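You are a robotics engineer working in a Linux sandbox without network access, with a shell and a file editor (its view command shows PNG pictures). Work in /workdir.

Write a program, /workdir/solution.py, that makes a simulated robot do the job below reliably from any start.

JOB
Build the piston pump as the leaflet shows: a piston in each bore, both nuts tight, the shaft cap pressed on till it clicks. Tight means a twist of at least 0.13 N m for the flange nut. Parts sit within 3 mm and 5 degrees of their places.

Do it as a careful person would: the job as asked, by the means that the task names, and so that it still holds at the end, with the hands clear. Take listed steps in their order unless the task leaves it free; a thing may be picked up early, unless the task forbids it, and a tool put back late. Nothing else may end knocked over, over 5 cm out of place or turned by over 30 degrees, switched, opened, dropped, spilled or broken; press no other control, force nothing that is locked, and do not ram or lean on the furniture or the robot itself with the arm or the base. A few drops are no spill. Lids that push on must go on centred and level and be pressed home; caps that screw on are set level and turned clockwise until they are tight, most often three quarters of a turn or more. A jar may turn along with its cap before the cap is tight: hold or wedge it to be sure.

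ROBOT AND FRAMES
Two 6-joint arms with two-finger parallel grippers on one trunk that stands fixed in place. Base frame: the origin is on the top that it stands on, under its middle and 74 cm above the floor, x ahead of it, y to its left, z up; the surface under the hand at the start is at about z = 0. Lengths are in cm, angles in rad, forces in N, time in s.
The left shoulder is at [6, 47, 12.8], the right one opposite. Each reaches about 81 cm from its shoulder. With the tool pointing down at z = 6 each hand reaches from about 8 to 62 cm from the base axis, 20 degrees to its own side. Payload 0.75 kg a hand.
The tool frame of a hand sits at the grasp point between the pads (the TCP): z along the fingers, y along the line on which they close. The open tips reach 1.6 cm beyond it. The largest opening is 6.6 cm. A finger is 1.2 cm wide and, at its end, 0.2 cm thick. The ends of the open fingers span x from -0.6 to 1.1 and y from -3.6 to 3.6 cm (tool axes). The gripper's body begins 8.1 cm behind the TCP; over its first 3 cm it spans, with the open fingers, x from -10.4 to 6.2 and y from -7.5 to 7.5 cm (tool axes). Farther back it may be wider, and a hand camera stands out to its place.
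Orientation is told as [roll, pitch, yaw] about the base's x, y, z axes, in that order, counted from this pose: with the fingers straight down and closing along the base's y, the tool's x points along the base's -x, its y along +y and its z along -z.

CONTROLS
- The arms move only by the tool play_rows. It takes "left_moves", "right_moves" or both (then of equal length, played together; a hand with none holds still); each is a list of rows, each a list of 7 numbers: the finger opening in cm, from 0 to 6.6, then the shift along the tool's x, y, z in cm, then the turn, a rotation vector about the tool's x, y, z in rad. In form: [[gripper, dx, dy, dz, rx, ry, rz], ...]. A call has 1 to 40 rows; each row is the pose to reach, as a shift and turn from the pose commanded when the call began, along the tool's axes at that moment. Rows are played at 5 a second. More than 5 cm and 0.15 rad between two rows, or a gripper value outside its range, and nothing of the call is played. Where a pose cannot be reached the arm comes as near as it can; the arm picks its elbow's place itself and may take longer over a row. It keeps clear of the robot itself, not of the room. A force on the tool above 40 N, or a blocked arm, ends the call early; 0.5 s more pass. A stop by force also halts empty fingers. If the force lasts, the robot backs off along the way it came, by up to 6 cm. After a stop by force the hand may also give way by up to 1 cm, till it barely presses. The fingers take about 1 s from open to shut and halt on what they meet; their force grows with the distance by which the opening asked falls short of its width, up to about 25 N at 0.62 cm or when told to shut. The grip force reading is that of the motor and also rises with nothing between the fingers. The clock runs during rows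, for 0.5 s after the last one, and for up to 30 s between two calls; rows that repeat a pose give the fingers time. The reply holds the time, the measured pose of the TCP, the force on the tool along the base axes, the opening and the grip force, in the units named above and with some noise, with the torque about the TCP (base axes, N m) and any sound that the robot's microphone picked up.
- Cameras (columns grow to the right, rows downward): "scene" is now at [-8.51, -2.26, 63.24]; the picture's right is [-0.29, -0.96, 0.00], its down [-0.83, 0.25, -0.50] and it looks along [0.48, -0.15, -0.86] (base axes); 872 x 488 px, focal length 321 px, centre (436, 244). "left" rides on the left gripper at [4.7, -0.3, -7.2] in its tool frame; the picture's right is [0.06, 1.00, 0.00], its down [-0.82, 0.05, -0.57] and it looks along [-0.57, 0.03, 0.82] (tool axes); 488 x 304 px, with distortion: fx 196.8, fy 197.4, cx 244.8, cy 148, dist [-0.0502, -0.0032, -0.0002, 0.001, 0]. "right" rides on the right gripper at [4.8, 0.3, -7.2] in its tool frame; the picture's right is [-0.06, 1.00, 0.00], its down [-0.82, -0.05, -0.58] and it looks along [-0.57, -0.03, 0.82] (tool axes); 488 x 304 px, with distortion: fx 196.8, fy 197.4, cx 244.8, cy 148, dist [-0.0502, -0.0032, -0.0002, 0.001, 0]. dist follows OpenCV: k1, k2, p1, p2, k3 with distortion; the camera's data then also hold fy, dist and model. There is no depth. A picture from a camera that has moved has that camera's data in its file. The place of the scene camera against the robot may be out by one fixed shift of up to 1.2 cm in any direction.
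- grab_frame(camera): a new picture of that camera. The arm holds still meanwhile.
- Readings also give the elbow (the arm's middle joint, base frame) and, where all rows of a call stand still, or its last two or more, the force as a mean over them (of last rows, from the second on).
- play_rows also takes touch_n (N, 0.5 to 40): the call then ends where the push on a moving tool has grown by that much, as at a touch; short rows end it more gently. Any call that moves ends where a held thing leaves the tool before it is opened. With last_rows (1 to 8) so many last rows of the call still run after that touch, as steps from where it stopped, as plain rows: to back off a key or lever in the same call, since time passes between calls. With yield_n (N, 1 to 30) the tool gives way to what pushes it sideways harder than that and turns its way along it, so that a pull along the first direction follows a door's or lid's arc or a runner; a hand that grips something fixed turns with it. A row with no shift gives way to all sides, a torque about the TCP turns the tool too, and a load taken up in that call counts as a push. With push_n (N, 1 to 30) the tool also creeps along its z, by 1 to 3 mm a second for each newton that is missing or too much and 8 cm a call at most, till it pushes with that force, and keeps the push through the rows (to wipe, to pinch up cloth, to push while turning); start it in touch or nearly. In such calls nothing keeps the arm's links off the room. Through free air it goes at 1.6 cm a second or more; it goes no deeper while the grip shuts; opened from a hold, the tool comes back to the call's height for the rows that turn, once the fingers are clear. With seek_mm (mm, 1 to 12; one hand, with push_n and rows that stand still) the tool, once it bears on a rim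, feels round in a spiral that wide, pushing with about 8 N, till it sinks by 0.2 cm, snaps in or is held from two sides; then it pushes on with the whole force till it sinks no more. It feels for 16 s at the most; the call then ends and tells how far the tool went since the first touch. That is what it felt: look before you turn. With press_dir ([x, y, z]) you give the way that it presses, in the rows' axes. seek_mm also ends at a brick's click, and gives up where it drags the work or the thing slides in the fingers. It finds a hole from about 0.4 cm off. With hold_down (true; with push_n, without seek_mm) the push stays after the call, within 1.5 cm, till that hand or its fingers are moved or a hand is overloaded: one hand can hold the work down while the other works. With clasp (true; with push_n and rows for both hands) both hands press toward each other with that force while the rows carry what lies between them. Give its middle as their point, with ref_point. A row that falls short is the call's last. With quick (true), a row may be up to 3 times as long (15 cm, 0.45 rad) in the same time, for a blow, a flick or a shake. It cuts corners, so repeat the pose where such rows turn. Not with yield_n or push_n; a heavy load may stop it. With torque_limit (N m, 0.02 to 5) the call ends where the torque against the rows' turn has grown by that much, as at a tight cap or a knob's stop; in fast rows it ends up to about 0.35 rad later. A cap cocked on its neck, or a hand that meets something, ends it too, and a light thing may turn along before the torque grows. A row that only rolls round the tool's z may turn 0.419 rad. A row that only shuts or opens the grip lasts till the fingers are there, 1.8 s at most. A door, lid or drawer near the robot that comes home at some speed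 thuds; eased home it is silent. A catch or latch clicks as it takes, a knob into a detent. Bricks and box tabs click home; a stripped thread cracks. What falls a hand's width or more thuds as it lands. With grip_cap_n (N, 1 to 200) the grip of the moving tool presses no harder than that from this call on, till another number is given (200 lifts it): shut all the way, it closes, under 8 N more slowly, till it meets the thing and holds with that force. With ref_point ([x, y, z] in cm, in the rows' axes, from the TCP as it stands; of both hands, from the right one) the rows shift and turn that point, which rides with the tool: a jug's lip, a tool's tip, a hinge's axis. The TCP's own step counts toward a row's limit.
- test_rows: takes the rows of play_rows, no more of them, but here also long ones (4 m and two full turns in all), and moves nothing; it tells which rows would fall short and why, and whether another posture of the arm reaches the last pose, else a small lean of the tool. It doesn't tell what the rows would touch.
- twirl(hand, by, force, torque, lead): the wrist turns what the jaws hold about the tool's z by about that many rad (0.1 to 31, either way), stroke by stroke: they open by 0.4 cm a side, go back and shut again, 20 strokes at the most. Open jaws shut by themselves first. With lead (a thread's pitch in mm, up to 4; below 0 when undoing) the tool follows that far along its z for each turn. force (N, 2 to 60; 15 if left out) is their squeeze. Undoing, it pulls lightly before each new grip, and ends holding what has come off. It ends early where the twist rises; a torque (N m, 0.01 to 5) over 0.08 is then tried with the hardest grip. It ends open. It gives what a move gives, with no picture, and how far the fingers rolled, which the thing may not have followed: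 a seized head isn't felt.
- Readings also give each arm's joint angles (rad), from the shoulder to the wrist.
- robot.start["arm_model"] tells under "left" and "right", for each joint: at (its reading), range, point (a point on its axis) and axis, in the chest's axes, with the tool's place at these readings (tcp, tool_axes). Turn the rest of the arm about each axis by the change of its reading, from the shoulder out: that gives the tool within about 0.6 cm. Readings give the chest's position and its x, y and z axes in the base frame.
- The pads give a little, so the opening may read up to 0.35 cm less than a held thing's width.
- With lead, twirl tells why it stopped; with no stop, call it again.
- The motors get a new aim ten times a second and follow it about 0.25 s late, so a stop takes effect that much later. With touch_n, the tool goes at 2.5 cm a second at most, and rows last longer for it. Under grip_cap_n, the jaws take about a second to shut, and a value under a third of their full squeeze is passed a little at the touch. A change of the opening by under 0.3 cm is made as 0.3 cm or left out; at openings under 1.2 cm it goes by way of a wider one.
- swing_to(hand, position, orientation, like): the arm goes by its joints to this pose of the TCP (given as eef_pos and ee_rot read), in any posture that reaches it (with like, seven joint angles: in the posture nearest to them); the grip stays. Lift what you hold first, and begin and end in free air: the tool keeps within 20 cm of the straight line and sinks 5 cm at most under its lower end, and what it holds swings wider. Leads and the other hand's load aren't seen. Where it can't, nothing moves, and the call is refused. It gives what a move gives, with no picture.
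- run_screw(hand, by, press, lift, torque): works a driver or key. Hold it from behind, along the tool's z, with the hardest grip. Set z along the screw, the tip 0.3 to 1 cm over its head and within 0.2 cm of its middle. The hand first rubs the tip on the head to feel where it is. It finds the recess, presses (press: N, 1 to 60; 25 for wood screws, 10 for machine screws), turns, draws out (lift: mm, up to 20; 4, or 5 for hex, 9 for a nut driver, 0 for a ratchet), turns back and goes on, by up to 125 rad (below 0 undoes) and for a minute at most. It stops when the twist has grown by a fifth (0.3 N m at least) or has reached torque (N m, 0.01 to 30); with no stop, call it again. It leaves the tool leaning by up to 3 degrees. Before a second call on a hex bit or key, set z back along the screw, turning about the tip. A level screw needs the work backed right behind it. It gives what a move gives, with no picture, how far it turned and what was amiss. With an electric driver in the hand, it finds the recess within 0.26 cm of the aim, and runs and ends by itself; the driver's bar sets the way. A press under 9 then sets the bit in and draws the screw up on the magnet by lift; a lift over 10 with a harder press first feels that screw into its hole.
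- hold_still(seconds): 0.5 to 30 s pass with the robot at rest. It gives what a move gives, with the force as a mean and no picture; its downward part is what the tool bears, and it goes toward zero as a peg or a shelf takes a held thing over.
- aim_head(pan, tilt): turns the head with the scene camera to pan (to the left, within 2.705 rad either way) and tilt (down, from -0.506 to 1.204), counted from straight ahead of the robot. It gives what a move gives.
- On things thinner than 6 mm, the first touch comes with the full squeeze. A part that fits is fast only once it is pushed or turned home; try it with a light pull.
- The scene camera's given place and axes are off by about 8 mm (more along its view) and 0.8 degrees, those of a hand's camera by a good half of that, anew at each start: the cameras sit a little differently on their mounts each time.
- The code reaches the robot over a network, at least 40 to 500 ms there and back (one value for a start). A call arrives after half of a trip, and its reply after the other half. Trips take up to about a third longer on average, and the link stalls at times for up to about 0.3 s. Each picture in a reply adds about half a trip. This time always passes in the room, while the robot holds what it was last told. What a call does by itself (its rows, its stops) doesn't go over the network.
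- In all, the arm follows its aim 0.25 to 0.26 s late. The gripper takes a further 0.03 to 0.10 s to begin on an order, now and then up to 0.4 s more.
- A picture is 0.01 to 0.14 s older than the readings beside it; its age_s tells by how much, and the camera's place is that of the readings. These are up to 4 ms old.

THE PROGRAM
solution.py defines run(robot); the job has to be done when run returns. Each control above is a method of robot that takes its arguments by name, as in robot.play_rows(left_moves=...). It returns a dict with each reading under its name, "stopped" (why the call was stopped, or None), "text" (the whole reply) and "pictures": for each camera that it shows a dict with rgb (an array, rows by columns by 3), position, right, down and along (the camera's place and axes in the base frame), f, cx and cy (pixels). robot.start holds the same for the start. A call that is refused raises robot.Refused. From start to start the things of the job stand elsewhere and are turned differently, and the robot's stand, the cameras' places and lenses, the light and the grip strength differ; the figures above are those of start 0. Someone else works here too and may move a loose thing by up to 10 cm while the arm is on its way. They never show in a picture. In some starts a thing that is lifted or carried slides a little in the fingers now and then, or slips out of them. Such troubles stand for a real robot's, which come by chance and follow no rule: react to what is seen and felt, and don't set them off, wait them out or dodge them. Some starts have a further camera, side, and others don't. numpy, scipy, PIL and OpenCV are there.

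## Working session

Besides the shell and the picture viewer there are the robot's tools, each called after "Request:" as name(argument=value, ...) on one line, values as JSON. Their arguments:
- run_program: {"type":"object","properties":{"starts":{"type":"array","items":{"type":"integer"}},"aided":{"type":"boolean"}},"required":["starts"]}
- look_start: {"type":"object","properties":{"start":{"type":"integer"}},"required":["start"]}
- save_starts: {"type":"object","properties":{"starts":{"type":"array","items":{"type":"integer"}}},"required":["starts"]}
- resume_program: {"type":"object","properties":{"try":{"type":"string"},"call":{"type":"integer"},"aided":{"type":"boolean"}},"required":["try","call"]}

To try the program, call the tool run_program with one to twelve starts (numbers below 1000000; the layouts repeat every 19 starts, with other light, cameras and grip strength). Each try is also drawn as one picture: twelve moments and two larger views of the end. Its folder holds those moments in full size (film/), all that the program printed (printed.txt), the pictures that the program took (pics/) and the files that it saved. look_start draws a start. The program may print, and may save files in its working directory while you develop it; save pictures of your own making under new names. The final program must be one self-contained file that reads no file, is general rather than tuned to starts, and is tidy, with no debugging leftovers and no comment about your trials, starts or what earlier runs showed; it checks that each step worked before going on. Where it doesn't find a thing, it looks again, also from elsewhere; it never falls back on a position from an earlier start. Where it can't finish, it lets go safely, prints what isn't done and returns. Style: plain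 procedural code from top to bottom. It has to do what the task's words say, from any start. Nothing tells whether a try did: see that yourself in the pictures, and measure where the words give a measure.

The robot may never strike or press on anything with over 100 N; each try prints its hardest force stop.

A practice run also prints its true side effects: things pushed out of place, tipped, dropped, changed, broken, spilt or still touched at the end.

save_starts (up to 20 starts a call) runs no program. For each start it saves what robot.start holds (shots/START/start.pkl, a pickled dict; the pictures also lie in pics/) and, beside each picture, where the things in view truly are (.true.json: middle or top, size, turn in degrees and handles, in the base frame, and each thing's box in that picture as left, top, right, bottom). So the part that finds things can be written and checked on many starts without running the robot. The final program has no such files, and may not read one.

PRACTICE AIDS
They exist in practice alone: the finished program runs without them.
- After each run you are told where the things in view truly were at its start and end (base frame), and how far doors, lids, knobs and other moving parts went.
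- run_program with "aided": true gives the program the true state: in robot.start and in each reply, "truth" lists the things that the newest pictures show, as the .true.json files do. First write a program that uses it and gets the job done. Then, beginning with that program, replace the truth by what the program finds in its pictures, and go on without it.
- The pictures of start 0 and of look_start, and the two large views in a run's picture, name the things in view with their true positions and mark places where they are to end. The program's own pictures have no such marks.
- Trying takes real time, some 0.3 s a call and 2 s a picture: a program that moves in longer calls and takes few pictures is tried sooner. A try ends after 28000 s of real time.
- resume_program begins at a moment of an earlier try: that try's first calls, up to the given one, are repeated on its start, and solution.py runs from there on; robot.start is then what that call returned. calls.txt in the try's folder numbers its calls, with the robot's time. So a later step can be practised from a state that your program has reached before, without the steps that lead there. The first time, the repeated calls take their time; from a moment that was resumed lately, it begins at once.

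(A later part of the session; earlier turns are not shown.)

```bash
cd /workdir/dev; cat src/a_geometry.py src/b_arm.py
```

```text
"""Assembles the piston pump with two arms and their hand cameras.

Every thing has an edge model. Fitting these models to the pictures feeds one Kalman filter, which holds the poses
of the things together with the errors of the arms and cameras. Lengths are in cm, angles in rad.
"""
from collections import namedtuple

import cv2
import numpy as np
from scipy.spatial.transform import Rotation

HANDS = ('left', 'right')
ARMS = {}
BODIES = {}
STATE = {}
TURN = 2 * np.pi
inv = np.linalg.inv
norm = np.linalg.norm


class Mishap(Exception):
    """The part that it names is not where it should be, and has to be found again."""


class Stuck(Exception):
    """The job cannot go on."""


# ---------------------------------------------------------------- poses

def frame(position=(0, 0, 0), rotation=(0, 0, 0)):
    pose = np.eye(4)
    pose[:3, :3] = cv2.Rodrigues(np.array(rotation, float))[0]
    pose[:3, 3] = position
    return pose


def upright(x=0.0, y=0.0, z=0.0, yaw=0.0):
    return frame((x, y, z), (0, 0, yaw))


def raised(pose, height):
    return upright(z=height) @ pose


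def twist(pose):
    return np.r_[pose[:3, 3], Rotation.from_matrix(pose[:3, :3]).as_rotvec()]


def adjoint(pose):
    turn = pose[:3, :3]
    return np.block([[turn, np.cross(pose[:3, 3], turn.T).T], [np.zeros((3, 3)), turn]])


def moved(pose, points):
    return points @ pose[:3, :3].T + pose[:3, 3]


def yaw_of(pose):
    return np.arctan2(pose[1, 0], pose[0, 0])


def lean_of(pose):
    return np.arccos(np.clip(pose[2, 2], -1, 1))


def levelled(pose):
    return upright(*pose[:3, 3], yaw_of(pose))


def wrapped(angle, period=TURN):
    return (angle + period / 2) % period - period / 2


def polar(radius, angle):
    return radius * np.cos(angle), radius * np.sin(angle)


# ---------------------------------------------------------------- shapes
# A shape is a list of pieces: ('edge', points with tangents), ('wall', an upright cylinder whose outline depends
# on the view) and ('solid', the faces of a convex volume, which hides edges and is kept clear of).

FACES = 22


def ring(radius, z, x=0.0, y=0.0, start=0.0, end=TURN):
    count = int(np.clip(radius * (end - start) / 0.3, 6, 44))
    angle = start + (end - start) * (np.arange(count) + 0.5) / count
    cos, sin = np.cos(angle), np.sin(angle)
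    return [('edge', np.c_[x + radius * cos, y + radius * sin, z + 0 * cos, -sin, cos, 0 * cos])]


def line(first, last, spacing=0.6):
    first, span = np.array(first, float), np.subtract(last, first)
    count = int(np.clip(norm(span) / spacing, 3, 28))
    share = (np.arange(count)[:, None] + 0.5) / count
    return [('edge', np.c_[first + share * span, np.tile(span / norm(span), (count, 1))])]


def outline(corners, z):
    return [piece for k in range(len(corners)) for piece in line((*corners[k - 1], z), (*corners[k], z))]


def solid(faces):
    faces = np.array(faces, float)
    return [('solid', np.resize(faces / norm(faces[:, :3], axis=1, keepdims=True), (FACES, 4)))]


def prism(angles, reaches, bottom, top, x=0.0, y=0.0):
    cos, sin = np.cos(angles), np.sin(angles)
    return solid([*np.c_[cos, sin, 0 * cos, reaches + x * cos + y * sin], (0, 0, 1, top), (0, 0, -1, -bottom)])


def cuboid(length, width, bottom, top, x=0.0, y=0.0):
    return prism(np.arange(4) * TURN / 4, np.array([length, width, length, width]) / 2, bottom, top, x, y)


def block(length, width, bottom, top, x=0.0, y=0.0):
    corners = [(x + a * length / 2, y + b * width / 2) for a, b in ((-1, -1), (1, -1), (1, 1), (-1, 1))]
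    return outline(corners, top) + cuboid(length, width, bottom, top, x, y)


def rod(radius, bottom, top, x=0.0, y=0.0):
    return [('wall', (x, y, radius, bottom, top))] + prism(np.arange(20) * TURN / 20, radius * 0.99, bottom, top, x, y)


def disc(radius, bottom, top, x=0.0, y=0.0):
    return rod(radius, bottom, top, x, y) + ring(radius, top, x, y) + ring(radius, bottom, x, y)


def seven_holes(radius, z):
    return [piece for k in range(7) for piece in ring(radius, z, *polar(BORE_CIRCLE, k * TURN / 7))]


def flange(bottom, top):
    bend = np.arccos((4.0 - 1.6) / STUD)
    pieces = []
    for z in (bottom, top):
        for side, base in ((1, 0.0), (-1, np.pi)):
            pieces += ring(1.6, z, side * STUD, 0, base - bend, base + bend)
            pieces += ring(4.0, z, 0, 0, base + bend, base + np.pi - bend)
            for flank in (base + bend, base - bend):
                x, y = polar(1.6, flank)
                pieces += line((*polar(4.0, flank), z), (side * STUD + x, y, z))
    half = np.array([-bend, -0.8, -0.4, 0, 0.4, 0.8, bend, 1.45, 1.69])
    angles = np.r_[half, half + np.pi]
    return pieces + prism(angles, np.maximum(4.0, STUD * np.abs(np.cos(angles)) + 1.6) - 0.03, bottom, top)


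def fingers(opening):
    pieces = []
    for side in (1, -1):
        y = opening / 2
        pieces += line((0.915, side * (y + 0.299), 1.4), (1.505, side * (y + 1.616), -1.6), 0.22)
        pieces += line((0.0, side * (y - 0.009), 1.628), (0.75, side * (y + 0.007), 1.66), 0.15)
        pieces += line((-0.195, side * (y + 0.019), 1.4), (-2.318, side * (y + 0.605), -4.4), 0.22)
        pieces += solid([(0, 0, 1, 1.6), (0, 0, -1, 7.0), (1, 0, 0.197, 1.17), (-1, 0, 0.366, 0.69),
                         (0, -side, -0.101, -y - 0.18), (0, side, 0.439, y + 0.89)])
        pieces += cuboid(2.6, 2.5, -7.0, -2.6, 1.3, side * (y + 1.7))
    return pieces


STUD = 6.8
BORE_CIRCLE = 2.1
PISTON_SOCKETS = [(-6, -2), (-2, -2), (2, -2), (6, -2), (-4, 2), (0, 2), (4, 2)]
HEXAGON = [polar(0.98, (k + 0.5) * TURN / 6) for k in range(6)]
SHAPES = {
    'base': block(22, 12, 0, 1.2) + flange(1.2, 4.0) + rod(0.79, 4.0, 5.5) + ring(0.66, 5.6)
    + [piece for x in (-1, 1) for piece in rod(0.49, 4.0, 6.9, x * STUD) + ring(0.41, 7.0, x * STUD)
       + cuboid(1.5, 2.0, 1.2, 2.8, x * 2.1, -4.2) + ring(0.75, 1.3, x * 10, 5) + ring(0.75, 1.3, x * 10, -5)],
    'plate rack': block(25, 8, 0, 1.2),
    'piston rack': block(17, 8.4, 0, 1.2) + [piece for at in PISTON_SOCKETS for piece in block(2.4, 2.4, 1.2, 3, *at)],
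    'shaft rack': block(16, 9, 0, 1.2) + block(3.2, 3.2, 1.2, 4, 5.5, 2.2),
    'valve plate': disc(2.88, 0, 0.6) + ring(0.91, 0.6)
    + [piece for r in (1.83, 2.36) for a in (0, np.pi) for piece in ring(r, 0.6, start=a + 0.5, end=a + 2.6)],
    'barrel': disc(2.88, 0, 3.97) + rod(1.0, 4, 5) + ring(1.0, 5) + ring(0.87, 5) + seven_holes(0.6, 3.97),
    'collar': disc(1.49, 0, 0.9) + rod(1.25, 0.9, 1.4) + ring(1.25, 1.4) + ring(1.09, 1.4),
    'retainer': disc(2.88, 0, 0.4) + ring(1.325, 0.4) + seven_holes(0.61, 0.4),
    'piston': disc(0.79, 4.27, 4.7) + rod(0.52, 3.5, 4.27) + ring(0.48, 3.45) + disc(0.545, 0.03, 3.04),
    'shaft': rod(0.79, 0.1, 10.7) + ring(0.72, 10.78) + ring(0.75, 0.05),
    'thrust plate': disc(2.88, 0, 0.6) + ring(0.91, 0.6),
    'bearing': disc(1.74, 0, 1.1) + ring(0.87, 1.1) + ring(1.12, 1.1) + ring(1.43, 1.1),
    'housing': flange(0, 1.2) + disc(3.58, 1.2, 7.8) + disc(2.39, 7.8, 9.8) + ring(0.95, 9.8)
    + ring(0.54, 1.2, STUD) + ring(0.54, 1.2, -STUD),
    'nut': rod(1.09, 0, 0.2) + ring(1.09, 0.2) + ring(0.5, 1.4) + prism(np.arange(6) * TURN / 6, 0.84, 0, 1.4)
    + outline(HEXAGON, 1.4) + [piece for corner in HEXAGON for piece in line((*corner, 0.3), (*corner, 1.3))],
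    'cap': disc(1.09, 0, 1.9),
    'leaflet': [piece for x in (-21, 21) for piece in line((x, 0, 0), (x, 15.3, 26.4), 1.5)]
    + line((-21, 0, 0.1), (21, 0, 0.1), 1.5) + line((-21, 15.3, 26.4), (21, 15.3, 26.4), 1.5)
    + solid([(1, 0, 0, 21), (-1, 0, 0, 21), (0, 0, -1, 0), (0, 0, 1, 26.5), (0, -26.4, 15.3, 0), (0, 26.5, 3.7, 511)]),
}
RACKS = {
    'plate rack': {'valve plate': (-8.5, 0, 2.4), 'retainer': (0, 0, 2.4), 'thrust plate': (8.5, 0, 2.4)},
    'piston rack': {f'piston {k + 1}': (*at, 1.2) for k, at in enumerate(PISTON_SOCKETS)},
    'shaft rack': {'collar': (-5.5, 2.2, 1.2), 'bearing': (0, 2.0, 1.2), 'shaft': (5.5, 2.2, 1.2),
                   'nut 1': (-5.5, -2.6, 1.2), 'nut 2': (-0.5, -2.6, 1.2), 'cap': (4.5, -2.8, 1.2)},
}
# A part's width between the pads, the height at which they pinch it, how far the fingertips reach past that, the
# opening to come with, its own height, and how many turned poses of it look the same.
Part = namedtuple('Part', 'width pinch depth opening height symmetry')
ROUND = 42
PARTS = {'valve plate': Part(5.76, 0.35, 0.25, 6.6, 0.6, 2), 'barrel': Part(5.76, 3.1, 0.9, 6.6, 5.0, 7),
         'collar': Part(2.98, 0.6, 0.35, 4.0, 1.4, ROUND), 'retainer': Part(5.76, 0.2, 0.4, 6.6, 0.4, 7),
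         'piston': Part(1.58, 4.48, 1.25, 3.0, 4.7, ROUND), 'shaft': Part(1.58, 9.4, 1.1, 2.8, 10.8, ROUND),
         'thrust plate': Part(5.76, 0.3, 0.4, 6.6, 0.6, ROUND), 'bearing': Part(3.48, 0.65, 0.4, 4.5, 1.1, ROUND),
         'housing': Part(4.78, 9.0, 0.8, 6.2, 9.8, 2), 'nut': Part(1.68, 0.9, 0.5, 2.8, 1.4, 6),
         'cap': Part(2.18, 1.3, 0.7, 3.2, 1.9, ROUND)}
# How the long parts lie when they have fallen over, and where along them they are pinched then.
LYING = {'piston': (frame((-2.4, 0, 0.55), (0, 1.51, 0)), 4.45), 'shaft': (frame((-5.4, 0, 0.79), (0, TURN / 4, 0)), 7.0)}


def kind_of(name):
    return name.rstrip(' 1234567')


def part_of(name):
    return PARTS[kind_of(name)]


def pieces_of(shape, kind):
    return [data for sort, data in shape if sort == kind]


# ---------------------------------------------------------------- arm geometry

LOWEST = np.array([-2.95, -1.70, 0.10, -2.95, 0.15, -2.92])
HIGHEST = np.array([2.95, 1.17, 3.00, 2.95, 2.15, 2.92])
POINTING_DOWN = np.diag([-1.0, 1.0, -1.0, 1.0])


def about_y(angle):
    cos, sin = np.cos(angle), np.sin(angle)
    return np.array([[cos, 0, sin], [0, 1, 0], [-sin, 0, cos]])


def about_z(angle):
    cos, sin = np.cos(angle), np.sin(angle)
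    return np.array([[cos, -sin, 0], [sin, cos, 0], [0, 0, 1]])


def links(hand, q):
    """The tool's pose at these joint angles, with a point on each joint's axis and the axes."""
    upper = about_z(q[0]) @ about_y(q[1])
    fore = upper @ about_y(q[2]) @ about_z(q[3])
    tool = np.eye(4)
    tool[:3, :3] = fore @ about_y(q[4]) @ about_z(q[5])
    shoulder = ARMS[hand]['shoulder']
    elbow = shoulder + upper @ (6, 0, 30)
    wrist = elbow + 30 * fore[:, 2]
    tool[:3, 3] = wrist + 20 * tool[:3, 2]
    return (tool, np.array([shoulder, shoulder, elbow, wrist, wrist, wrist]),
            np.array([(0, 0, 1), upper[:, 1], upper[:, 1], fore[:, 2], fore[:, 1], tool[:3, 2]]))


def joints_for(hand, tool):
    wrist = tool[:3, 3] - 20 * tool[:3, 2] - ARMS[hand]['shoulder']
    upper, crank = np.hypot(6, 30), np.arctan2(6, 30)
    bend = np.arccos(np.clip((wrist @ wrist - upper ** 2 - 900) / (60 * upper), -1, 1))
    waist = np.arctan2(wrist[1], wrist[0])
    rise = np.arctan2(np.hypot(*wrist[:2]), wrist[2]) - np.arctan2(30 * np.sin(bend), upper + 30 * np.cos(bend))
    rest = (about_z(waist) @ about_y(rise + bend)).T @ tool[:3, :3]
    return np.array([waist, rise - crank, bend + crank, np.arctan2(rest[1, 2], rest[0, 2]),
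                     np.arccos(np.clip(rest[2, 2], -1, 1)), np.arctan2(rest[2, 1], -rest[2, 0])])


def in_range(q, margin=0.0):
    return bool(np.all(q > LOWEST + margin) and np.all(q < HIGHEST - margin) and q[2] > 0.45 + margin)


def error_terms(q):
    """How the eight error parameters (six offsets, and the sag of shoulder and elbow) show in the joints."""
    terms = np.eye(6, 8)
    terms[2, 7] = np.sin(q[1] + q[2]) - 0.8
    terms[1, 6] = np.sin(q[1] + 0.2) + 0.6 * terms[2, 7] - 0.4
    return terms


def true_tool(hand, q):
    """Where the tool truly is when the motors read q."""
    arm = ARMS[hand]
    tool = links(hand, q + error_terms(q) @ arm['errors'][:8])[0]
    return frame(arm['errors'][8:11]) @ tool @ frame(arm['errors'][11:14], arm['errors'][14:])


def motor_angles(hand, tool):
    """What the motors must read for the tool to be truly at this pose."""
    errors = ARMS[hand]['errors']
    q = joints_for(hand, frame(-errors[8:11]) @ tool @ inv(frame(errors[11:14], errors[14:])))
    return q - error_terms(q) @ errors[:8]


def tool_pose(position, heading, tilt=0.0):
    """The tool at a position, its camera looking along the heading, its fingers tilted that way from straight down."""
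    return upright(*position, heading) @ frame(rotation=(0, -tilt, 0)) @ POINTING_DOWN


def bearing_from(hand, point):
    shoulder = ARMS[hand]['shoulder']
    return np.arctan2(point[1] - shoulder[1], point[0] - shoulder[0])


def range_from(hand, point):
    return norm(point[:2] - ARMS[hand]['shoulder'][:2])


# ---------------------------------------------------------------- the filter

SLOT = 6
DRIFT = np.array([0.06, 0.06, 0.06, 0.003, 0.003, 0.003])
ARM_DOUBT = np.r_[0.015, 0.015, 0.015, 0.03, 0.03, 0.03, 0.008, 0.008, 0.6, 0.6, 0.6, DRIFT]
MOUNT_DOUBT = (0.3, 0.3, 0.55, 0.006, 0.006, 0.006)
MOUNTS = {'left': frame((4.76, -0.28, -7.15), (-0.4898, -0.4619, 1.4594)),
          'right': frame((4.76, 0.29, -7.15), (-0.4686, -0.4981, 1.5740))}


def new_slot(size):
    used = len(STATE['cov'])
    STATE['cov'] = np.pad(STATE['cov'], (0, size))
    return slice(used, used + size)


def forget(slot, doubt):
    STATE['cov'][slot, :] = 0
    STATE['cov'][:, slot] = 0
    STATE['cov'][slot, slot] = np.diag(np.square(doubt))


def loosen(name, doubt, about=np.eye(4)):
    """Adds doubt to a body's pose, given in a frame that is placed relative to the body."""
    slot, spread = BODIES[name]['slot'], adjoint(about) * doubt
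    STATE['cov'][slot, slot] += spread @ spread.T


def place_body(name, parent, pose, doubt):
    """Enters a body, or enters it anew, at a pose relative to its parent: another body, a hand or the room (None)."""
    slot = BODIES[name]['slot'] if name in BODIES else STATE['spare'].pop() if STATE['spare'] else new_slot(SLOT)
    BODIES[name] = {'parent': parent, 'pose': pose, 'slot': slot}
    forget(slot, doubt)


def pose_of(name):
    if name is None:
        return np.eye(4)
    if name in ARMS:
        return true_tool(name, ARMS[name]['q'])
    return pose_of(BODIES[name]['parent']) @ BODIES[name]['pose']


def sensitivity(name):
    """How a body's pose in the room changes with the filter's state."""
    if name is None:
        return np.zeros((6, len(STATE['cov'])))
    if name in BODIES:
        result = sensitivity(BODIES[name]['parent'])
        result[:, BODIES[name]['slot']] += adjoint(pose_of(name))
        return result
    arm = ARMS[name]
    terms = error_terms(arm['q'])
    _, points, axes = links(name, arm['q'] + terms @ arm['errors'][:8])
    result = sensitivity(None)
    result[:, arm['slot']] = np.c_[np.c_[np.cross(points, axes), axes].T @ terms, np.eye(6, 3), adjoint(pose_of(name))]
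    return result


def relative(name, other):
    """A body's pose as seen from another, how that changes with the state, and its covariance."""
    pose = pose_of(name)
    change = adjoint(inv(pose)) @ (sensitivity(name) - sensitivity(other))
    return inv(pose_of(other)) @ pose, change, change @ STATE['cov'] @ change.T + 1e-9 * np.eye(6)


def take_in(name, other, pose, cov):
    """Updates the filter with a better pose and covariance of one body relative to another."""
    _, change, prior = relative(name, other)
    gain = STATE['cov'] @ change.T @ inv(prior)
    for _ in range(3):
        step = gain @ twist(inv(pose_of(name)) @ pose_of(other) @ pose)
        for arm in ARMS.values():
            arm['errors'] = arm['errors'] + step[arm['slot']]
        for body in BODIES.values():
            body['pose'] = body['pose'] @ frame(step[body['slot']][:3], step[body['slot']][3:])
    result = STATE['cov'] - gain @ (prior - cov) @ gain.T
    STATE['cov'] = (result + result.T) / 2


def let_drift(hand, keep):
    """The part of an arm's error that its model does not explain fades and is renewed as the arm moves."""
    arm = ARMS[hand]
    slot = slice(arm['slot'].stop - SLOT, arm['slot'].stop)
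    arm['errors'][-SLOT:] *= keep
    STATE['cov'][slot, :] *= keep
    STATE['cov'][:, slot] *= keep
    STATE['cov'][slot, slot] += np.diag((1 - keep ** 2) * DRIFT ** 2)


def read_tool(reply, hand):
    turn = Rotation.from_euler('xyz', reply[hand + '_ee_rot']).as_rotvec()
    return frame(reply[hand + '_eef_pos'], turn) @ POINTING_DOWN


def note(reply):
    for hand, arm in ARMS.items():
        q = joints_for(hand, read_tool(reply, hand))
        let_drift(hand, np.exp(-0.002 - norm(q - arm['q']) / 0.5))
        arm['q'], arm['width'] = q, reply[hand + '_width']
    STATE['clicks'] += 'click' in reply['text'].lower()
    return reply


def begin(robot):
    start = robot.start
    BODIES.clear()
    STATE.update(robot=robot, cov=np.zeros((0, 0)), spare=[], clicks=0, busy=None, last_seen={},
                 stock={part for parts in RACKS.values() for part in parts})
    for hand in HANDS:
        arm = ARMS[hand] = {'shoulder': np.round(np.add(start['chest position'], start['arm_model'][hand]['point'][1]), 1),
                            'errors': np.zeros(len(ARM_DOUBT)), 'slot': new_slot(len(ARM_DOUBT)), 'trims': {},
                            'width': start[hand + '_width'], 'opening': OPEN, 'held': None, 'in step': False}
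        tool = read_tool(start, hand)
        arm['q'] = arm['command'] = joints_for(hand, tool)
        arm['camera shift'] = start['pictures'][hand]['position'] - (tool @ MOUNTS[hand])[:3, 3]
        forget(arm['slot'], ARM_DOUBT)
        place_body(hand + ' camera', hand, MOUNTS[hand], MOUNT_DOUBT)
        place_body(hand + ' fingers', hand, np.eye(4), np.full(6, 1e-4))


# ---------------------------------------------------------------- moving

OPEN = 6.6
# How far a command has to lead its joint to lower or to raise the angle, and how that grows with the arm's reach.
LEAD = np.array([[-4, -32, -14, -4, -5, -4], [4, -2, 1, 4, 6, 4]]) / 1000
LEAD_PER_CM = np.array([[0, -0.85, 0, 0, 0, 0], [0, -0.4, 0, 0, 0, 0]]) / 1000
ROWS_PER_CALL = 28


def rows_through(hand, commands, openings):
    """Pairs of opening and joint command, with steps that are too long for a row split up."""
    steps, last = [], ARMS[hand]['command']
    for opening, q in zip(openings, commands):
        change = twist(inv(links(hand, last)[0]) @ links(hand, q)[0])
        longest_turn = 0.4 if np.array_equal(q[:5], last[:5]) else 0.135
        count = 1 + int(max(norm(change[:3]) / 4.5, norm(change[3:]) / longest_turn))
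        steps += [(opening, between) for between in np.linspace(last, q, count + 1)[1:]]
        last = q
    return steps


def send(hand, commands, openings=(), **options):
    """Plays joint commands as rows. The first rows may have openings of their own; the others have the arm's."""
    arm = ARMS[hand]
    steps = rows_through(hand, commands, [*openings] + [arm['opening']] * len(commands))
    while True:
        batch, steps = steps[:ROWS_PER_CALL], steps[ROWS_PER_CALL:]
        back = inv(links(hand, arm['command'])[0])
        rows = [[float(opening), *twist(back @ links(hand, q)[0]).tolist()] for opening, q in batch]
        reply = note(STATE['robot'].play_rows(**{hand + '_moves': rows}, **options))
        arm['command'] = arm['q'] if reply['stopped'] else batch[-1][1]
        arm['in step'] &= not reply['stopped']
        if arm['held'] and arm['width'] < part_of(arm['held']).width - 0.7:
            raise Mishap(arm['held'])
        if reply['stopped'] or not steps:
            return reply


def leads(hand, q):
    """The leads that lower, hold and raise each joint's angle in this posture."""
    lower, higher = LEAD + LEAD_PER_CM * (range_from(hand, links(hand, q)[1][3]) - 35)
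    return np.array([lower, (lower + higher) / 2, higher])


def follow(hand, path, trim=0.0, **options):
    """Runs through joint angles, with each command leading its joint by what friction takes in that direction."""
    rest, way, commands = ARMS[hand]['q'], np.ones(6, int), []
    for q in path:
        going = np.abs(q - rest) > 0.0008
        way, rest = np.where(going, 2 * (q > rest), way), np.where(going, q, rest)
        commands.append(q + leads(hand, q)[way, np.arange(6)] + trim)
    return send(hand, commands, **options)


def timed(hand, path, speed):
    """Resamples a dense joint path into rows of at most that many cm, easing in and out."""
    tools = [links(hand, q)[0] for q in path]
    steps = np.array([twist(inv(a) @ b) for a, b in zip(tools, tools[1:])])
    lengths = np.maximum(norm(steps[:, :3], axis=1) / speed, norm(steps[:, 3:], axis=1) / 0.095)
    along = np.r_[0, np.cumsum(lengths + 1e-9)]
    count = int(np.ceil(along[-1] + min(1.4, along[-1] * 0.7)))
    pace = np.minimum(1, 0.45 * np.minimum(np.arange(count) + 1, np.arange(count, 0, -1)))
    marks = np.cumsum(pace) / pace.sum() * along[-1]
    return np.array([np.interp(marks, along, column) for column in np.transpose(path)]).T


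def straight(hand, first, last):
    """Joint angles along a straight line between two true poses of the tool."""
    change = twist(inv(first) @ last)
    count = 2 + int(max(norm(change[:3]), norm(change[3:]) * 15))
    return [motor_angles(hand, first @ frame(change[:3] * k, change[3:] * k)) for k in np.linspace(0, 1, count)]


def slide(hand, tool, speed=2.0):
    return follow(hand, timed(hand, straight(hand, pose_of(hand), tool), speed))


def set_grip(hand, opening):
    ARMS[hand]['opening'] = opening
    return send(hand, [ARMS[hand]['command']] * 2)


def get_in_step(hand):
    """Rows count from the commanded pose, which is known only roughly after a stop. A swing sets it exactly."""
    arm = ARMS[hand]
    q = np.clip(arm['q'], LOWEST, HIGHEST) - (0, 0.02, 0, 0, 0, 0)
    goal = links(hand, q)[0] @ POINTING_DOWN
    try:
        reply = note(STATE['robot'].swing_to(
            hand=hand, position=goal[:3, 3].tolist(), like=np.insert(q, 2, 0).tolist(),
            orientation=Rotation.from_matrix(goal[:3, :3]).as_euler('xyz').tolist()))
    except STATE['robot'].Refused:
        return
    arm['command'], arm['in step'] = arm['q'] if reply['stopped'] else q, not reply['stopped']
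```

```bash
cd /workdir/dev; cat src/c_vision.py src/d_find.py
```

```text
# ---------------------------------------------------------------- fitting edge models to pictures

BORDER = np.array([26, 16])
RANDOM = np.random.default_rng(0)


def shape_of(name):
    if kind_of(name) in SHAPES:
        return SHAPES[kind_of(name)]
    return fingers(ARMS[BODIES[name]['parent']]['width']) if name.endswith('fingers') else []


def solids_of(names, origin):
    """The faces of these bodies' solids, in the frame whose pose is given."""
    found = [np.zeros((0, FACES, 4))]
    for name in names:
        faces = np.array(pieces_of(shape_of(name), 'solid')).reshape(-1, FACES, 4)
        pose = inv(origin) @ pose_of(name)
        normals = faces[..., :3] @ pose[:3, :3].T
        found.append(np.dstack([normals, faces[..., 3] + normals @ pose[:3, 3]]))
    return np.concatenate(found)


def hidden(points, eye, solids, skip, grow):
    """Which points the solids hide from the eye. Each line of sight starts a little way off its point."""
    sight = eye - points
    start = points + skip * sight / norm(sight, axis=1, keepdims=True)
    normals = solids[..., :3].reshape(-1, 3).T.astype(np.float32)
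    outside = start.astype(np.float32) @ normals - (solids[..., 3].ravel() + grow).astype(np.float32)
    rate = sight.astype(np.float32) @ normals
    crossing = (-outside / np.where(np.abs(rate) < 1e-6, 1e-6, rate)).reshape(len(points), -1, FACES)
    entering = (rate <= -1e-6).reshape(crossing.shape)
    return (np.where(entering, crossing, 0).max(2, initial=0) < np.where(entering, 1, crossing).min(2, initial=1)).any(1)


def edges_of(name, eye):
    """A body's edges as points with tangents, its outlines as seen from the eye included (all in its own frame)."""
    shape = shape_of(name)
    edges = pieces_of(shape, 'edge')
    for x, y, radius, bottom, top in pieces_of(shape, 'wall'):
        facing = np.arctan2(eye[1] - y, eye[0] - x)
        spread = np.arccos(min(1, radius / np.hypot(eye[0] - x, eye[1] - y)))
        for angle in (facing + spread, facing - spread) if spread > 0.3 and top - bottom > 0.8 else ():
            foot = np.add((x, y), polar(radius, angle))
            edges += pieces_of(line((*foot, bottom), (*foot, top), 0.4), 'edge')
    return np.vstack(edges)


def children(name):
    return [other for other, body in BODIES.items() if body['parent'] == name]


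def project(view, points):
    return points[..., :2] / np.maximum(points[..., 2:], 1.0) * view['focal'] + view['centre']


def sample(image, pixels, how=cv2.INTER_LINEAR):
    return cv2.remap(image, pixels.astype(np.float32), None, how, borderMode=cv2.BORDER_CONSTANT)


def visible_edges(view, name):
    """The edges of a body, and for a rack those of its parts, that the picture should show; and their share of all."""
    origin = pose_of(name)
    camera = inv(origin) @ pose_of(view['camera'])
    group = [name] + (children(name) if name in RACKS else [])
    edges = []
    for member in group:
        pose = inv(origin) @ pose_of(member)
        own = edges_of(member, (inv(pose) @ camera)[:3, 3])
        edges.append(np.c_[moved(pose, own[:, :3]), own[:, 3:] @ pose[:3, :3].T])
    edges = np.vstack(edges)
    if not name.endswith('fingers'):
        edges = edges[~hidden(edges[:, :3], camera[:3, 3], solids_of(group, origin), 0.08, -0.01)]
    total = len(edges)
    points = moved(inv(camera), edges[:, :3])
    edges = edges[(points[:, 2] > 2) & (sample(view['valid'], project(view, points)[None])[0] > 0.99)]
    others = solids_of([other for other in BODIES if other not in group], origin)
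    if len(edges):
        edges = edges[~hidden(edges[:, :3], camera[:3, 3], others, 0.35, 0.1)]
    return edges, len(edges) / max(total, 1)


def linearised(view, edges, pose):
    """The edges' pixels and unit normals, and how the pixels move with the body's pose."""
    points = moved(pose, edges[:, :3])
    scale = view['focal'][:, None] / points[:, 2, None, None]
    by_point = scale * np.concatenate([np.tile(np.eye(2), (len(points), 1, 1)), -points[:, :2, None] / points[:, 2:, None]], 2)
    by_shift = by_point @ pose[:3, :3]
    along = (by_shift @ edges[:, 3:, None])[..., 0]
    normals = np.c_[-along[:, 1], along[:, 0]] / (norm(along, axis=1, keepdims=True) + 1e-9)
    return project(view, points), normals, np.concatenate([by_shift, np.cross(edges[:, None, :3], by_shift)], 2)


def doubled(normals):
    return np.stack([normals[..., 0] ** 2 - normals[..., 1] ** 2, 2 * normals[..., 0] * normals[..., 1]], -1)


def edge_field(view, blur):
    if blur not in view['fields']:
        view['fields'][blur] = cv2.GaussianBlur(view['fields'][0], (0, 0), blur)
    return view['fields'][blur]


def likely_poses(view, edges, pose, cov):
    """Samples poses from the prior and narrows them down to those whose edges fall on edges of the picture."""
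    edges = edges[::1 + len(edges) // 220]
    _, normals, motion = linearised(view, edges, pose)
    stiffness = np.einsum('nki,nkj->ij', motion, motion) / len(edges)
    reach = np.sqrt(np.trace(stiffness @ cov))
    if reach < 0.8:
        return [pose]
    prior, weights = inv(cov), doubled(normals)
    trials = RANDOM.standard_normal((int(np.clip(reach * 150, 300, 2000)), 6)) @ np.linalg.cholesky(cov).T * 1.3
    blurs = [blur for blur in (4, 2.5, 1.5, 0.8) if blur < max(0.9, reach / 2.5)] + [0.8]
    for blur in blurs:
        points = edges[:, :3] + trials[:, None, :3] + np.cross(trials[:, None, 3:], edges[:, :3])
        scores = (sample(edge_field(view, blur), project(view, moved(pose, points))) * weights).mean((1, 2))
        scores -= 0.0008 * np.einsum('ki,ij,kj->k', trials, prior, trials)
        best = []
        for trial in trials[np.argsort(-scores)[:200]]:
            gaps = np.array(best).reshape(-1, 6) - trial
            if len(best) < 16 and np.all(np.einsum('ki,ij,kj->k', gaps, stiffness, gaps) > (0.6 + blur / 2) ** 2):
                best.append(trial)
        step = np.linalg.cholesky(inv(3 * prior + 4 * stiffness / blur ** 2))
        trials = np.vstack([best, np.repeat(best, 30, 0) + RANDOM.standard_normal((len(best) * 30, 6)) @ step.T])
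    return [pose] + [pose @ frame(trial[:3], trial[3:]) for trial in best[:4]]


def nearest_edges(view, pixels, normals, window):
    """How far along its normal each point finds an edge of the picture, and how clear that edge is."""
    steps = np.arange(-window - 1, window + 1.01, 0.5)
    strip = sample(view['image'], pixels[:, None] + normals[:, None] * steps[:, None], cv2.INTER_CUBIC)
    slope, steps = norm(strip[:, 2:] - strip[:, :-2], axis=2), steps[2:-2]
    before, middle, after = slope[:, :-2], slope[:, 1:-1], slope[:, 2:]
    merit = (middle >= before) * (middle > after) * np.sqrt(middle) * np.exp(-0.75 * (steps / window) ** 2)
    pick = np.arange(len(pixels)), merit.argmax(1)
    bend = np.minimum(before[pick] - 2 * middle[pick] + after[pick], -1e-6)
    offsets = steps[pick[1]] + np.clip(0.25 * (before[pick] - after[pick]) / bend, -0.25, 0.25)
    agreement = (sample(view['fields'][0], (pixels + normals * offsets[:, None])[None])[0] * doubled(normals)).sum(1)
    return offsets, (merit[pick] > 0) * np.clip(1.6 * agreement - 0.1, 0, 1)


def refined(view, edges, pose, prior_pose, cov):
    """Pulls a pose onto the picture's edges. Gives its merit, the share of edges found, the pose and its covariance."""
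    prior = inv(cov)
    worth = min(1, 50 / len(edges)) / 0.3 ** 2
    for window in (3, 2.5, 2, 2, 1.5):
        pixels, normals, motion = linearised(view, edges, pose)
        offsets, clarity = nearest_edges(view, pixels, normals, window)
        slopes = np.einsum('nk,nki->ni', normals, motion)
        away, step = twist(inv(prior_pose) @ pose), np.zeros(6)
        for _ in range(3):
            weights = worth * clarity / (1 + ((offsets - slopes @ step) / (0.35 * window)) ** 2)
            known = prior + slopes.T @ (slopes * weights[:, None])
            step = np.linalg.solve(known, slopes.T @ (weights * offsets) - prior @ away)
        pose = pose @ frame(step[:3], step[3:])
    support = np.mean(clarity * np.exp(-((offsets - slopes @ step) / 0.9) ** 2))
    return support - 0.002 * (away + step) @ prior @ (away + step), support, pose, inv(known)


def best_fit(view, name, search=None):
    """Fits one body. The search for it spans the filter's doubt, or at most the given one."""
    edges, share = visible_edges(view, name)
    if len(edges) < 12:
        return {'merit': 0.0, 'support': 0.0, 'share': 0.0}
    pose, _, cov = relative(name, view['camera'])
    span = cov if search is None else inv(inv(cov) + np.diag(np.array(search) ** -2.0))
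    fits = [refined(view, edges, guess, pose, cov) for guess in likely_poses(view, edges, pose, span)]
    return dict(zip(('merit', 'support', 'pose', 'cov'), max(fits, key=lambda found: found[0])), share=share)


def fit(view, name, least=0.45, search=None):
    """Fits one body and, if enough of its edges are there, takes the result into the filter."""
    found = best_fit(view, name, search)
    if found['merit'] >= least:
        take_in(name, view['camera'], found['pose'], found['cov'])
    return found['merit'] >= least


def track(view, name, doubt, about=np.eye(4)):
    """Fits a body that may have shifted by about this doubt: it has if it fits clearly better elsewhere."""
    found, cov = best_fit(view, name), STATE['cov'].copy()
    loosen(name, doubt, about)
    shifted = best_fit(view, name)
    if shifted['merit'] > max(found['merit'] + 0.07, 0.45):
        found = shifted
    else:
        STATE['cov'] = cov
    if found['merit'] >= 0.4:
        take_in(name, view['camera'], found['pose'], found['cov'])
    return found['merit'] >= 0.4


def view_of(hand, picture):
    """Undistorts a hand camera's picture and works out its edge directions."""
    axes = Rotation.from_matrix(np.transpose([picture['right'], picture['down'], picture['along']])).as_rotvec()
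    ARMS[hand]['q'] = joints_for(hand, frame(picture['position'] - ARMS[hand]['camera shift'], axes) @ inv(MOUNTS[hand]))
    lens = np.array([[picture['f'], 0, picture['cx']], [0, picture.get('fy', picture['f']), picture['cy']], [0, 0, 1]])
    pinhole = lens.copy()
    pinhole[:2, 2] += BORDER
    rgb = np.asarray(picture['rgb'], np.float32)
    size = tuple((rgb.shape[1::-1] + 2 * BORDER).tolist())
    source = cv2.initUndistortRectifyMap(lens, np.array(picture.get('dist', np.zeros(5))), None, pinhole, size, cv2.CV_32FC2)[0]
    valid = cv2.erode(sample(np.ones(rgb.shape[:2], np.float32), source), np.ones((7, 7)))
    image = cv2.GaussianBlur(cv2.remap(rgb, source, None, cv2.INTER_CUBIC, borderMode=cv2.BORDER_REPLICATE), (0, 0), 0.55)
    evened = 255 * (np.maximum(cv2.GaussianBlur(image, (0, 0), 0.5) + 12, 0) / 255) ** 0.7
    across, down = cv2.Sobel(evened, -1, 1, 0) / 8, cv2.Sobel(evened, -1, 0, 1) / 8
    field = np.dstack([(across ** 2 - down ** 2).sum(2), (2 * across * down).sum(2)])
    field *= (valid / ((across ** 2 + down ** 2).sum(2) + 6.0 ** 2))[..., None]
    return {'hand': hand, 'camera': hand + ' camera', 'q': ARMS[hand]['q'], 'image': image, 'valid': valid,
            'fields': {0: field}, 'focal': np.diag(pinhole)[:2], 'centre': pinhole[:2, 2]}


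def look(hand):
    return view_of(hand, STATE['robot'].grab_frame(camera=hand)['pictures'][hand])


# ---------------------------------------------------------------- finding things

ON_TABLE = (5, 5, 0.02, 0.001, 0.001, 0.3)
IN_RACK = (0.05, 0.05, 0.02, 0.005, 0.005, 0.05)
NUDGED = np.array([0.5, 0.5, 0.02, 0.003, 0.003, 0.08])
PAINTED = {'base': ('blue', 22, 12), 'plate rack': ('green', 25, 8), 'piston rack': ('green', 17, 8.4), 'shaft rack': ('green', 16, 9)}
HUES = {'green': (80, 185), 'blue': (195, 240)}
LANDMARKS = (*PAINTED, 'barrel', 'housing')


def camera_of(view):
    return true_tool(view['hand'], view['q']) @ BODIES[view['camera']]['pose']


def on_plane(view, pixels, height):
    camera = pose_of(view['camera'])
    rays = np.c_[(pixels - view['centre']) / view['focal'], np.ones(len(pixels))] @ camera[:3, :3].T
    return camera[:3, 3] + rays * (height - camera[2, 3]) / np.minimum(rays[:, 2:], -0.01)


def in_work_area(points):
    return np.min([norm(points[..., :2] - arm['shoulder'][:2], axis=-1) for arm in ARMS.values()], 0) < 76


def patches(view, colour):
    """Patches of a paint as rectangles on the table: middle, direction, length and width."""
    hue, saturation, value = cv2.split(cv2.cvtColor(np.maximum(view['image'], 0), cv2.COLOR_RGB2HSV))
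    mask = (hue > HUES[colour][0]) & (hue < HUES[colour][1]) & (saturation > 0.2) & (value > 35) & (view['valid'] > 0)
    mask = cv2.morphologyEx(mask.astype(np.uint8), cv2.MORPH_CLOSE, np.ones((3, 3)))
    found = []
    for contour in cv2.findContours(mask, cv2.RETR_EXTERNAL, cv2.CHAIN_APPROX_NONE)[0]:
        points = on_plane(view, contour[:, 0], 1.2)
        if cv2.contourArea(contour) > 150 and in_work_area(points).all():
            middle, sides, angle = cv2.minAreaRect(points[:, :2].astype(np.float32))
            if 4 < min(sides) < 18 and 8 < max(sides) < 31:
                found.append((np.array(middle), np.radians(angle + 90 * (sides[1] > sides[0])), max(sides), min(sides)))
    return found


def drop_body(name):
    for child in children(name):
        drop_body(child)
    STATE['spare'].append(BODIES.pop(name)['slot'])


def lose(name):
    """Forgets a thing that is not where it was, but not where to begin looking for it."""
    if name in BODIES:
        STATE['last_seen'].update(dict.fromkeys([name, *children(name)], pose_of(name)[:3, 3]))
        drop_body(name)


def enter(name, pose):
    """Enters a thing that stands on the table, a rack together with its parts."""
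    place_body(name, None, pose, ON_TABLE)
    for part, position in RACKS.get(name, {}).items():
        if part in STATE['stock']:
            place_body(part, name, frame(position), IN_RACK)


def choose(view, guesses, least):
    """Tries (name, pose) guesses on a picture and keeps the one that fits best, if it is good enough."""
    results = []
    for name, pose in guesses:
        enter(name, pose)
        results.append((best_fit(view, name, (0.6, 0.6, 0.6, 0.03, 0.03, 0.05)), name, pose))
        drop_body(name)
    results = [result for result in results if result[0]['merit'] >= least and result[0]['share'] > 0.6]
    if not results:
        return False
    found, name, pose = max(results, key=lambda result: result[0]['merit'])
    enter(name, pose)
    take_in(name, view['camera'], found['pose'], found['cov'])
    return True


def seen_at(view, points, spots):
    """A body's points in the camera's frame, for each (x, y, z, yaw) spot in the room at which it may stand."""
    flat = np.exp(1j * spots[:, 3:]) * (points[:, 0] + 1j * points[:, 1])
    return moved(inv(camera_of(view)), np.dstack([flat.real, flat.imag, points[:, 2] + 0 * flat.real]) + spots[:, None, :3])


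def agreement(view, edges, spots, blur):
    """How well the picture bears out these edges at each spot."""
    points = seen_at(view, edges[:, :3], spots)
    pixels = project(view, points)
    along = project(view, seen_at(view, edges[:, :3] + 0.1 * edges[:, 3:], spots)) - pixels
    weights = -doubled(along / (norm(along, axis=2, keepdims=True) + 1e-9))
    return ((sample(edge_field(view, blur), pixels) * weights).sum(2) * (points[..., 2] > 2)).mean(1)


def round_guesses(view, name, height=0.0):
    """Where on the table a round part may stand, judged by the circles on top of it."""
    rows, columns = np.mgrid[8:view['image'].shape[0] - 8:1.5, 8:view['image'].shape[1] - 8:1.5]
    edges = np.vstack(pieces_of(shape_of_kind(name), 'edge'))
    top = edges[:, 2].max()
    circles = edges[(edges[:, 2] > 0.75 * top) & (np.abs((edges[:, :2] * edges[:, 3:5]).sum(1)) < 1e-6)]
    points = on_plane(view, np.c_[columns.ravel(), rows.ravel()], height + top)
    points = points[in_work_area(points) & (norm(points - pose_of(view['camera'])[:3, 3], axis=1) < 70)]
    spots = np.c_[points[:, :2], np.full(len(points), height), np.zeros(len(points))]
    circles = circles[::1 + len(circles) // 60]
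    scores = np.concatenate([[]] + [agreement(view, circles, spots[k:k + 8000], 0.8) for k in range(0, len(spots), 8000)])
    guesses = []
    while len(guesses) < 4 and scores.max(initial=0) > 0.2:
        spot = spots[scores.argmax()]
        scores[norm(spots - spot, axis=1) < 1.5] = 0
        turned = spot + np.outer(np.arange(0, TURN / part_of(name).symmetry, 0.06), (0, 0, 0, 1))
        guesses.append((name, upright(*turned[agreement(view, edges[edges[:, 2] > 0], turned, 0.8).argmax()])))
    return guesses


def shape_of_kind(name):
    return SHAPES[kind_of(name)]


def near_known(point, names, distance):
    return any(norm(pose_of(name)[:2, 3] - point[:2]) < distance for name in names if name in BODIES)


def survey(view):
    """Fits the things that are known and looks for the others. Gives the places that deserve a closer look."""
    loose = [name for name in LANDMARKS if name in BODIES and BODIES[name]['parent'] is None]
    shares = {name: visible_edges(view, name)[1] for name in loose}
    for name in sorted(loose, key=lambda known: (known not in PAINTED, -shares[known])):
        if shares[name] > 0.4 and not fit(view, name, 0.42) and shares[name] > 0.75 and name != 'base':
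            if not track(view, name, NUDGED):
                lose(name)
    leads = []
    for colour in HUES:
        for middle, direction, length, width in patches(view, colour):
            names = [name for name, paint in PAINTED.items() if paint[0] == colour]
            if not near_known(middle, names, 8):
                guesses = [(name, upright(*middle, 0, direction + flip)) for name in names for flip in (0, np.pi)
                           if name not in BODIES and -1.5 < length - PAINTED[name][1] < 3 and -1.2 < width - PAINTED[name][2] < 4]
                if not choose(view, guesses, 0.5) and not set(names) <= set(BODIES):
                    leads.append(np.array([*middle, 0]))
    for name in ('barrel', 'housing'):
        if name not in BODIES:
            choose(view, round_guesses(view, name), 0.5)
    return leads


def print_map(view):
    """Positive where the picture shows printed paper, negative on bare floor and on colours."""
    _, saturation, value = cv2.split(cv2.cvtColor(np.maximum(view['image'], 0), cv2.COLOR_RGB2HSV))
    busy = cv2.blur((norm(view['fields'][0], axis=2) > 0.55).astype(np.float32), (13, 13))
    grey = np.clip((0.32 - cv2.GaussianBlur(saturation, (0, 0), 1.5)) / 0.06, 0, 1)
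    rating = grey * np.clip(busy * 5 - 0.2, -0.2, 1) - (1 - grey)
    return cv2.GaussianBlur((rating * (value > 50) * view['valid']).astype(np.float32), (0, 0), 3)


def find_leaflet(views):
    """Finds the leaflet's stand, so that the arms can keep clear of it. It stands behind the pump's base."""
    base = pose_of('base')
    spots = np.mgrid[-45:46:2.5, 10:61:2.5, 0:1, -0.8:0.81:0.1].reshape(4, -1).T
    spots = np.c_[moved(base, spots[:, :3]), spots[:, 3] + yaw_of(base)]
    face = np.array([(x, 15.3 * up, 26.4 * up) for x in np.linspace(-19, 19, 6) for up in (0.08, 0.36, 0.64, 0.92)])
    edges = np.vstack(pieces_of(SHAPES['leaflet'], 'edge'))
    maps = [print_map(view) for view in views]
    for blur, keep, scatter in ((0, 100, 2.0), (4, 60, 1.2), (2.5, 20, 0.6), (1.5, 10, 0.3), (0.8, 1, 0)):
        scores = 0
        for view, printed in zip(views, maps):
            points = seen_at(view, face, spots)
            scores += (sample(printed, project(view, points)) * (points[..., 2] > 2)).mean(1)
            scores += 1.5 * agreement(view, edges, spots, blur) if blur else 0
        spots = np.repeat(spots[np.argsort(-scores)[:keep]], 2000 // keep, 0)
        spots += RANDOM.standard_normal(spots.shape) * (1, 1, 0, 0.04) * scatter
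    if scores.max() > 0.4:
        place_body('leaflet', 'base', inv(base) @ upright(*spots[0]), np.full(6, 1e-4))
    return scores.max() > 0.4


def face_base(views):
    """The base's outline is the same either way round. Its yellow ports tell its front."""
    ports = np.array([(x, y, 2.4) for x in (-2.1, 2.1) for y in (-4.9, -4.5, -4.1)])
    front = 0
    for view in views:
        for side in (1, -1):
            points = moved(inv(camera_of(view)) @ pose_of('base'), ports * (1, side, 1))
            red, green, blue = sample(view['image'], project(view, points)[None])[0].T
            front += side * np.sum(np.maximum(2 * green - red - blue - 25, 0) * (red > green) * (points[:, 2] > 2))
    if front < 0:
        slot, signs = BODIES['base']['slot'], np.array([-1, -1, 1, -1, -1, 1])
        BODIES['base']['pose'] = BODIES['base']['pose'] @ upright(yaw=np.pi)
        STATE['cov'][slot, :] *= signs[:, None]
        STATE['cov'][:, slot] *= signs
```

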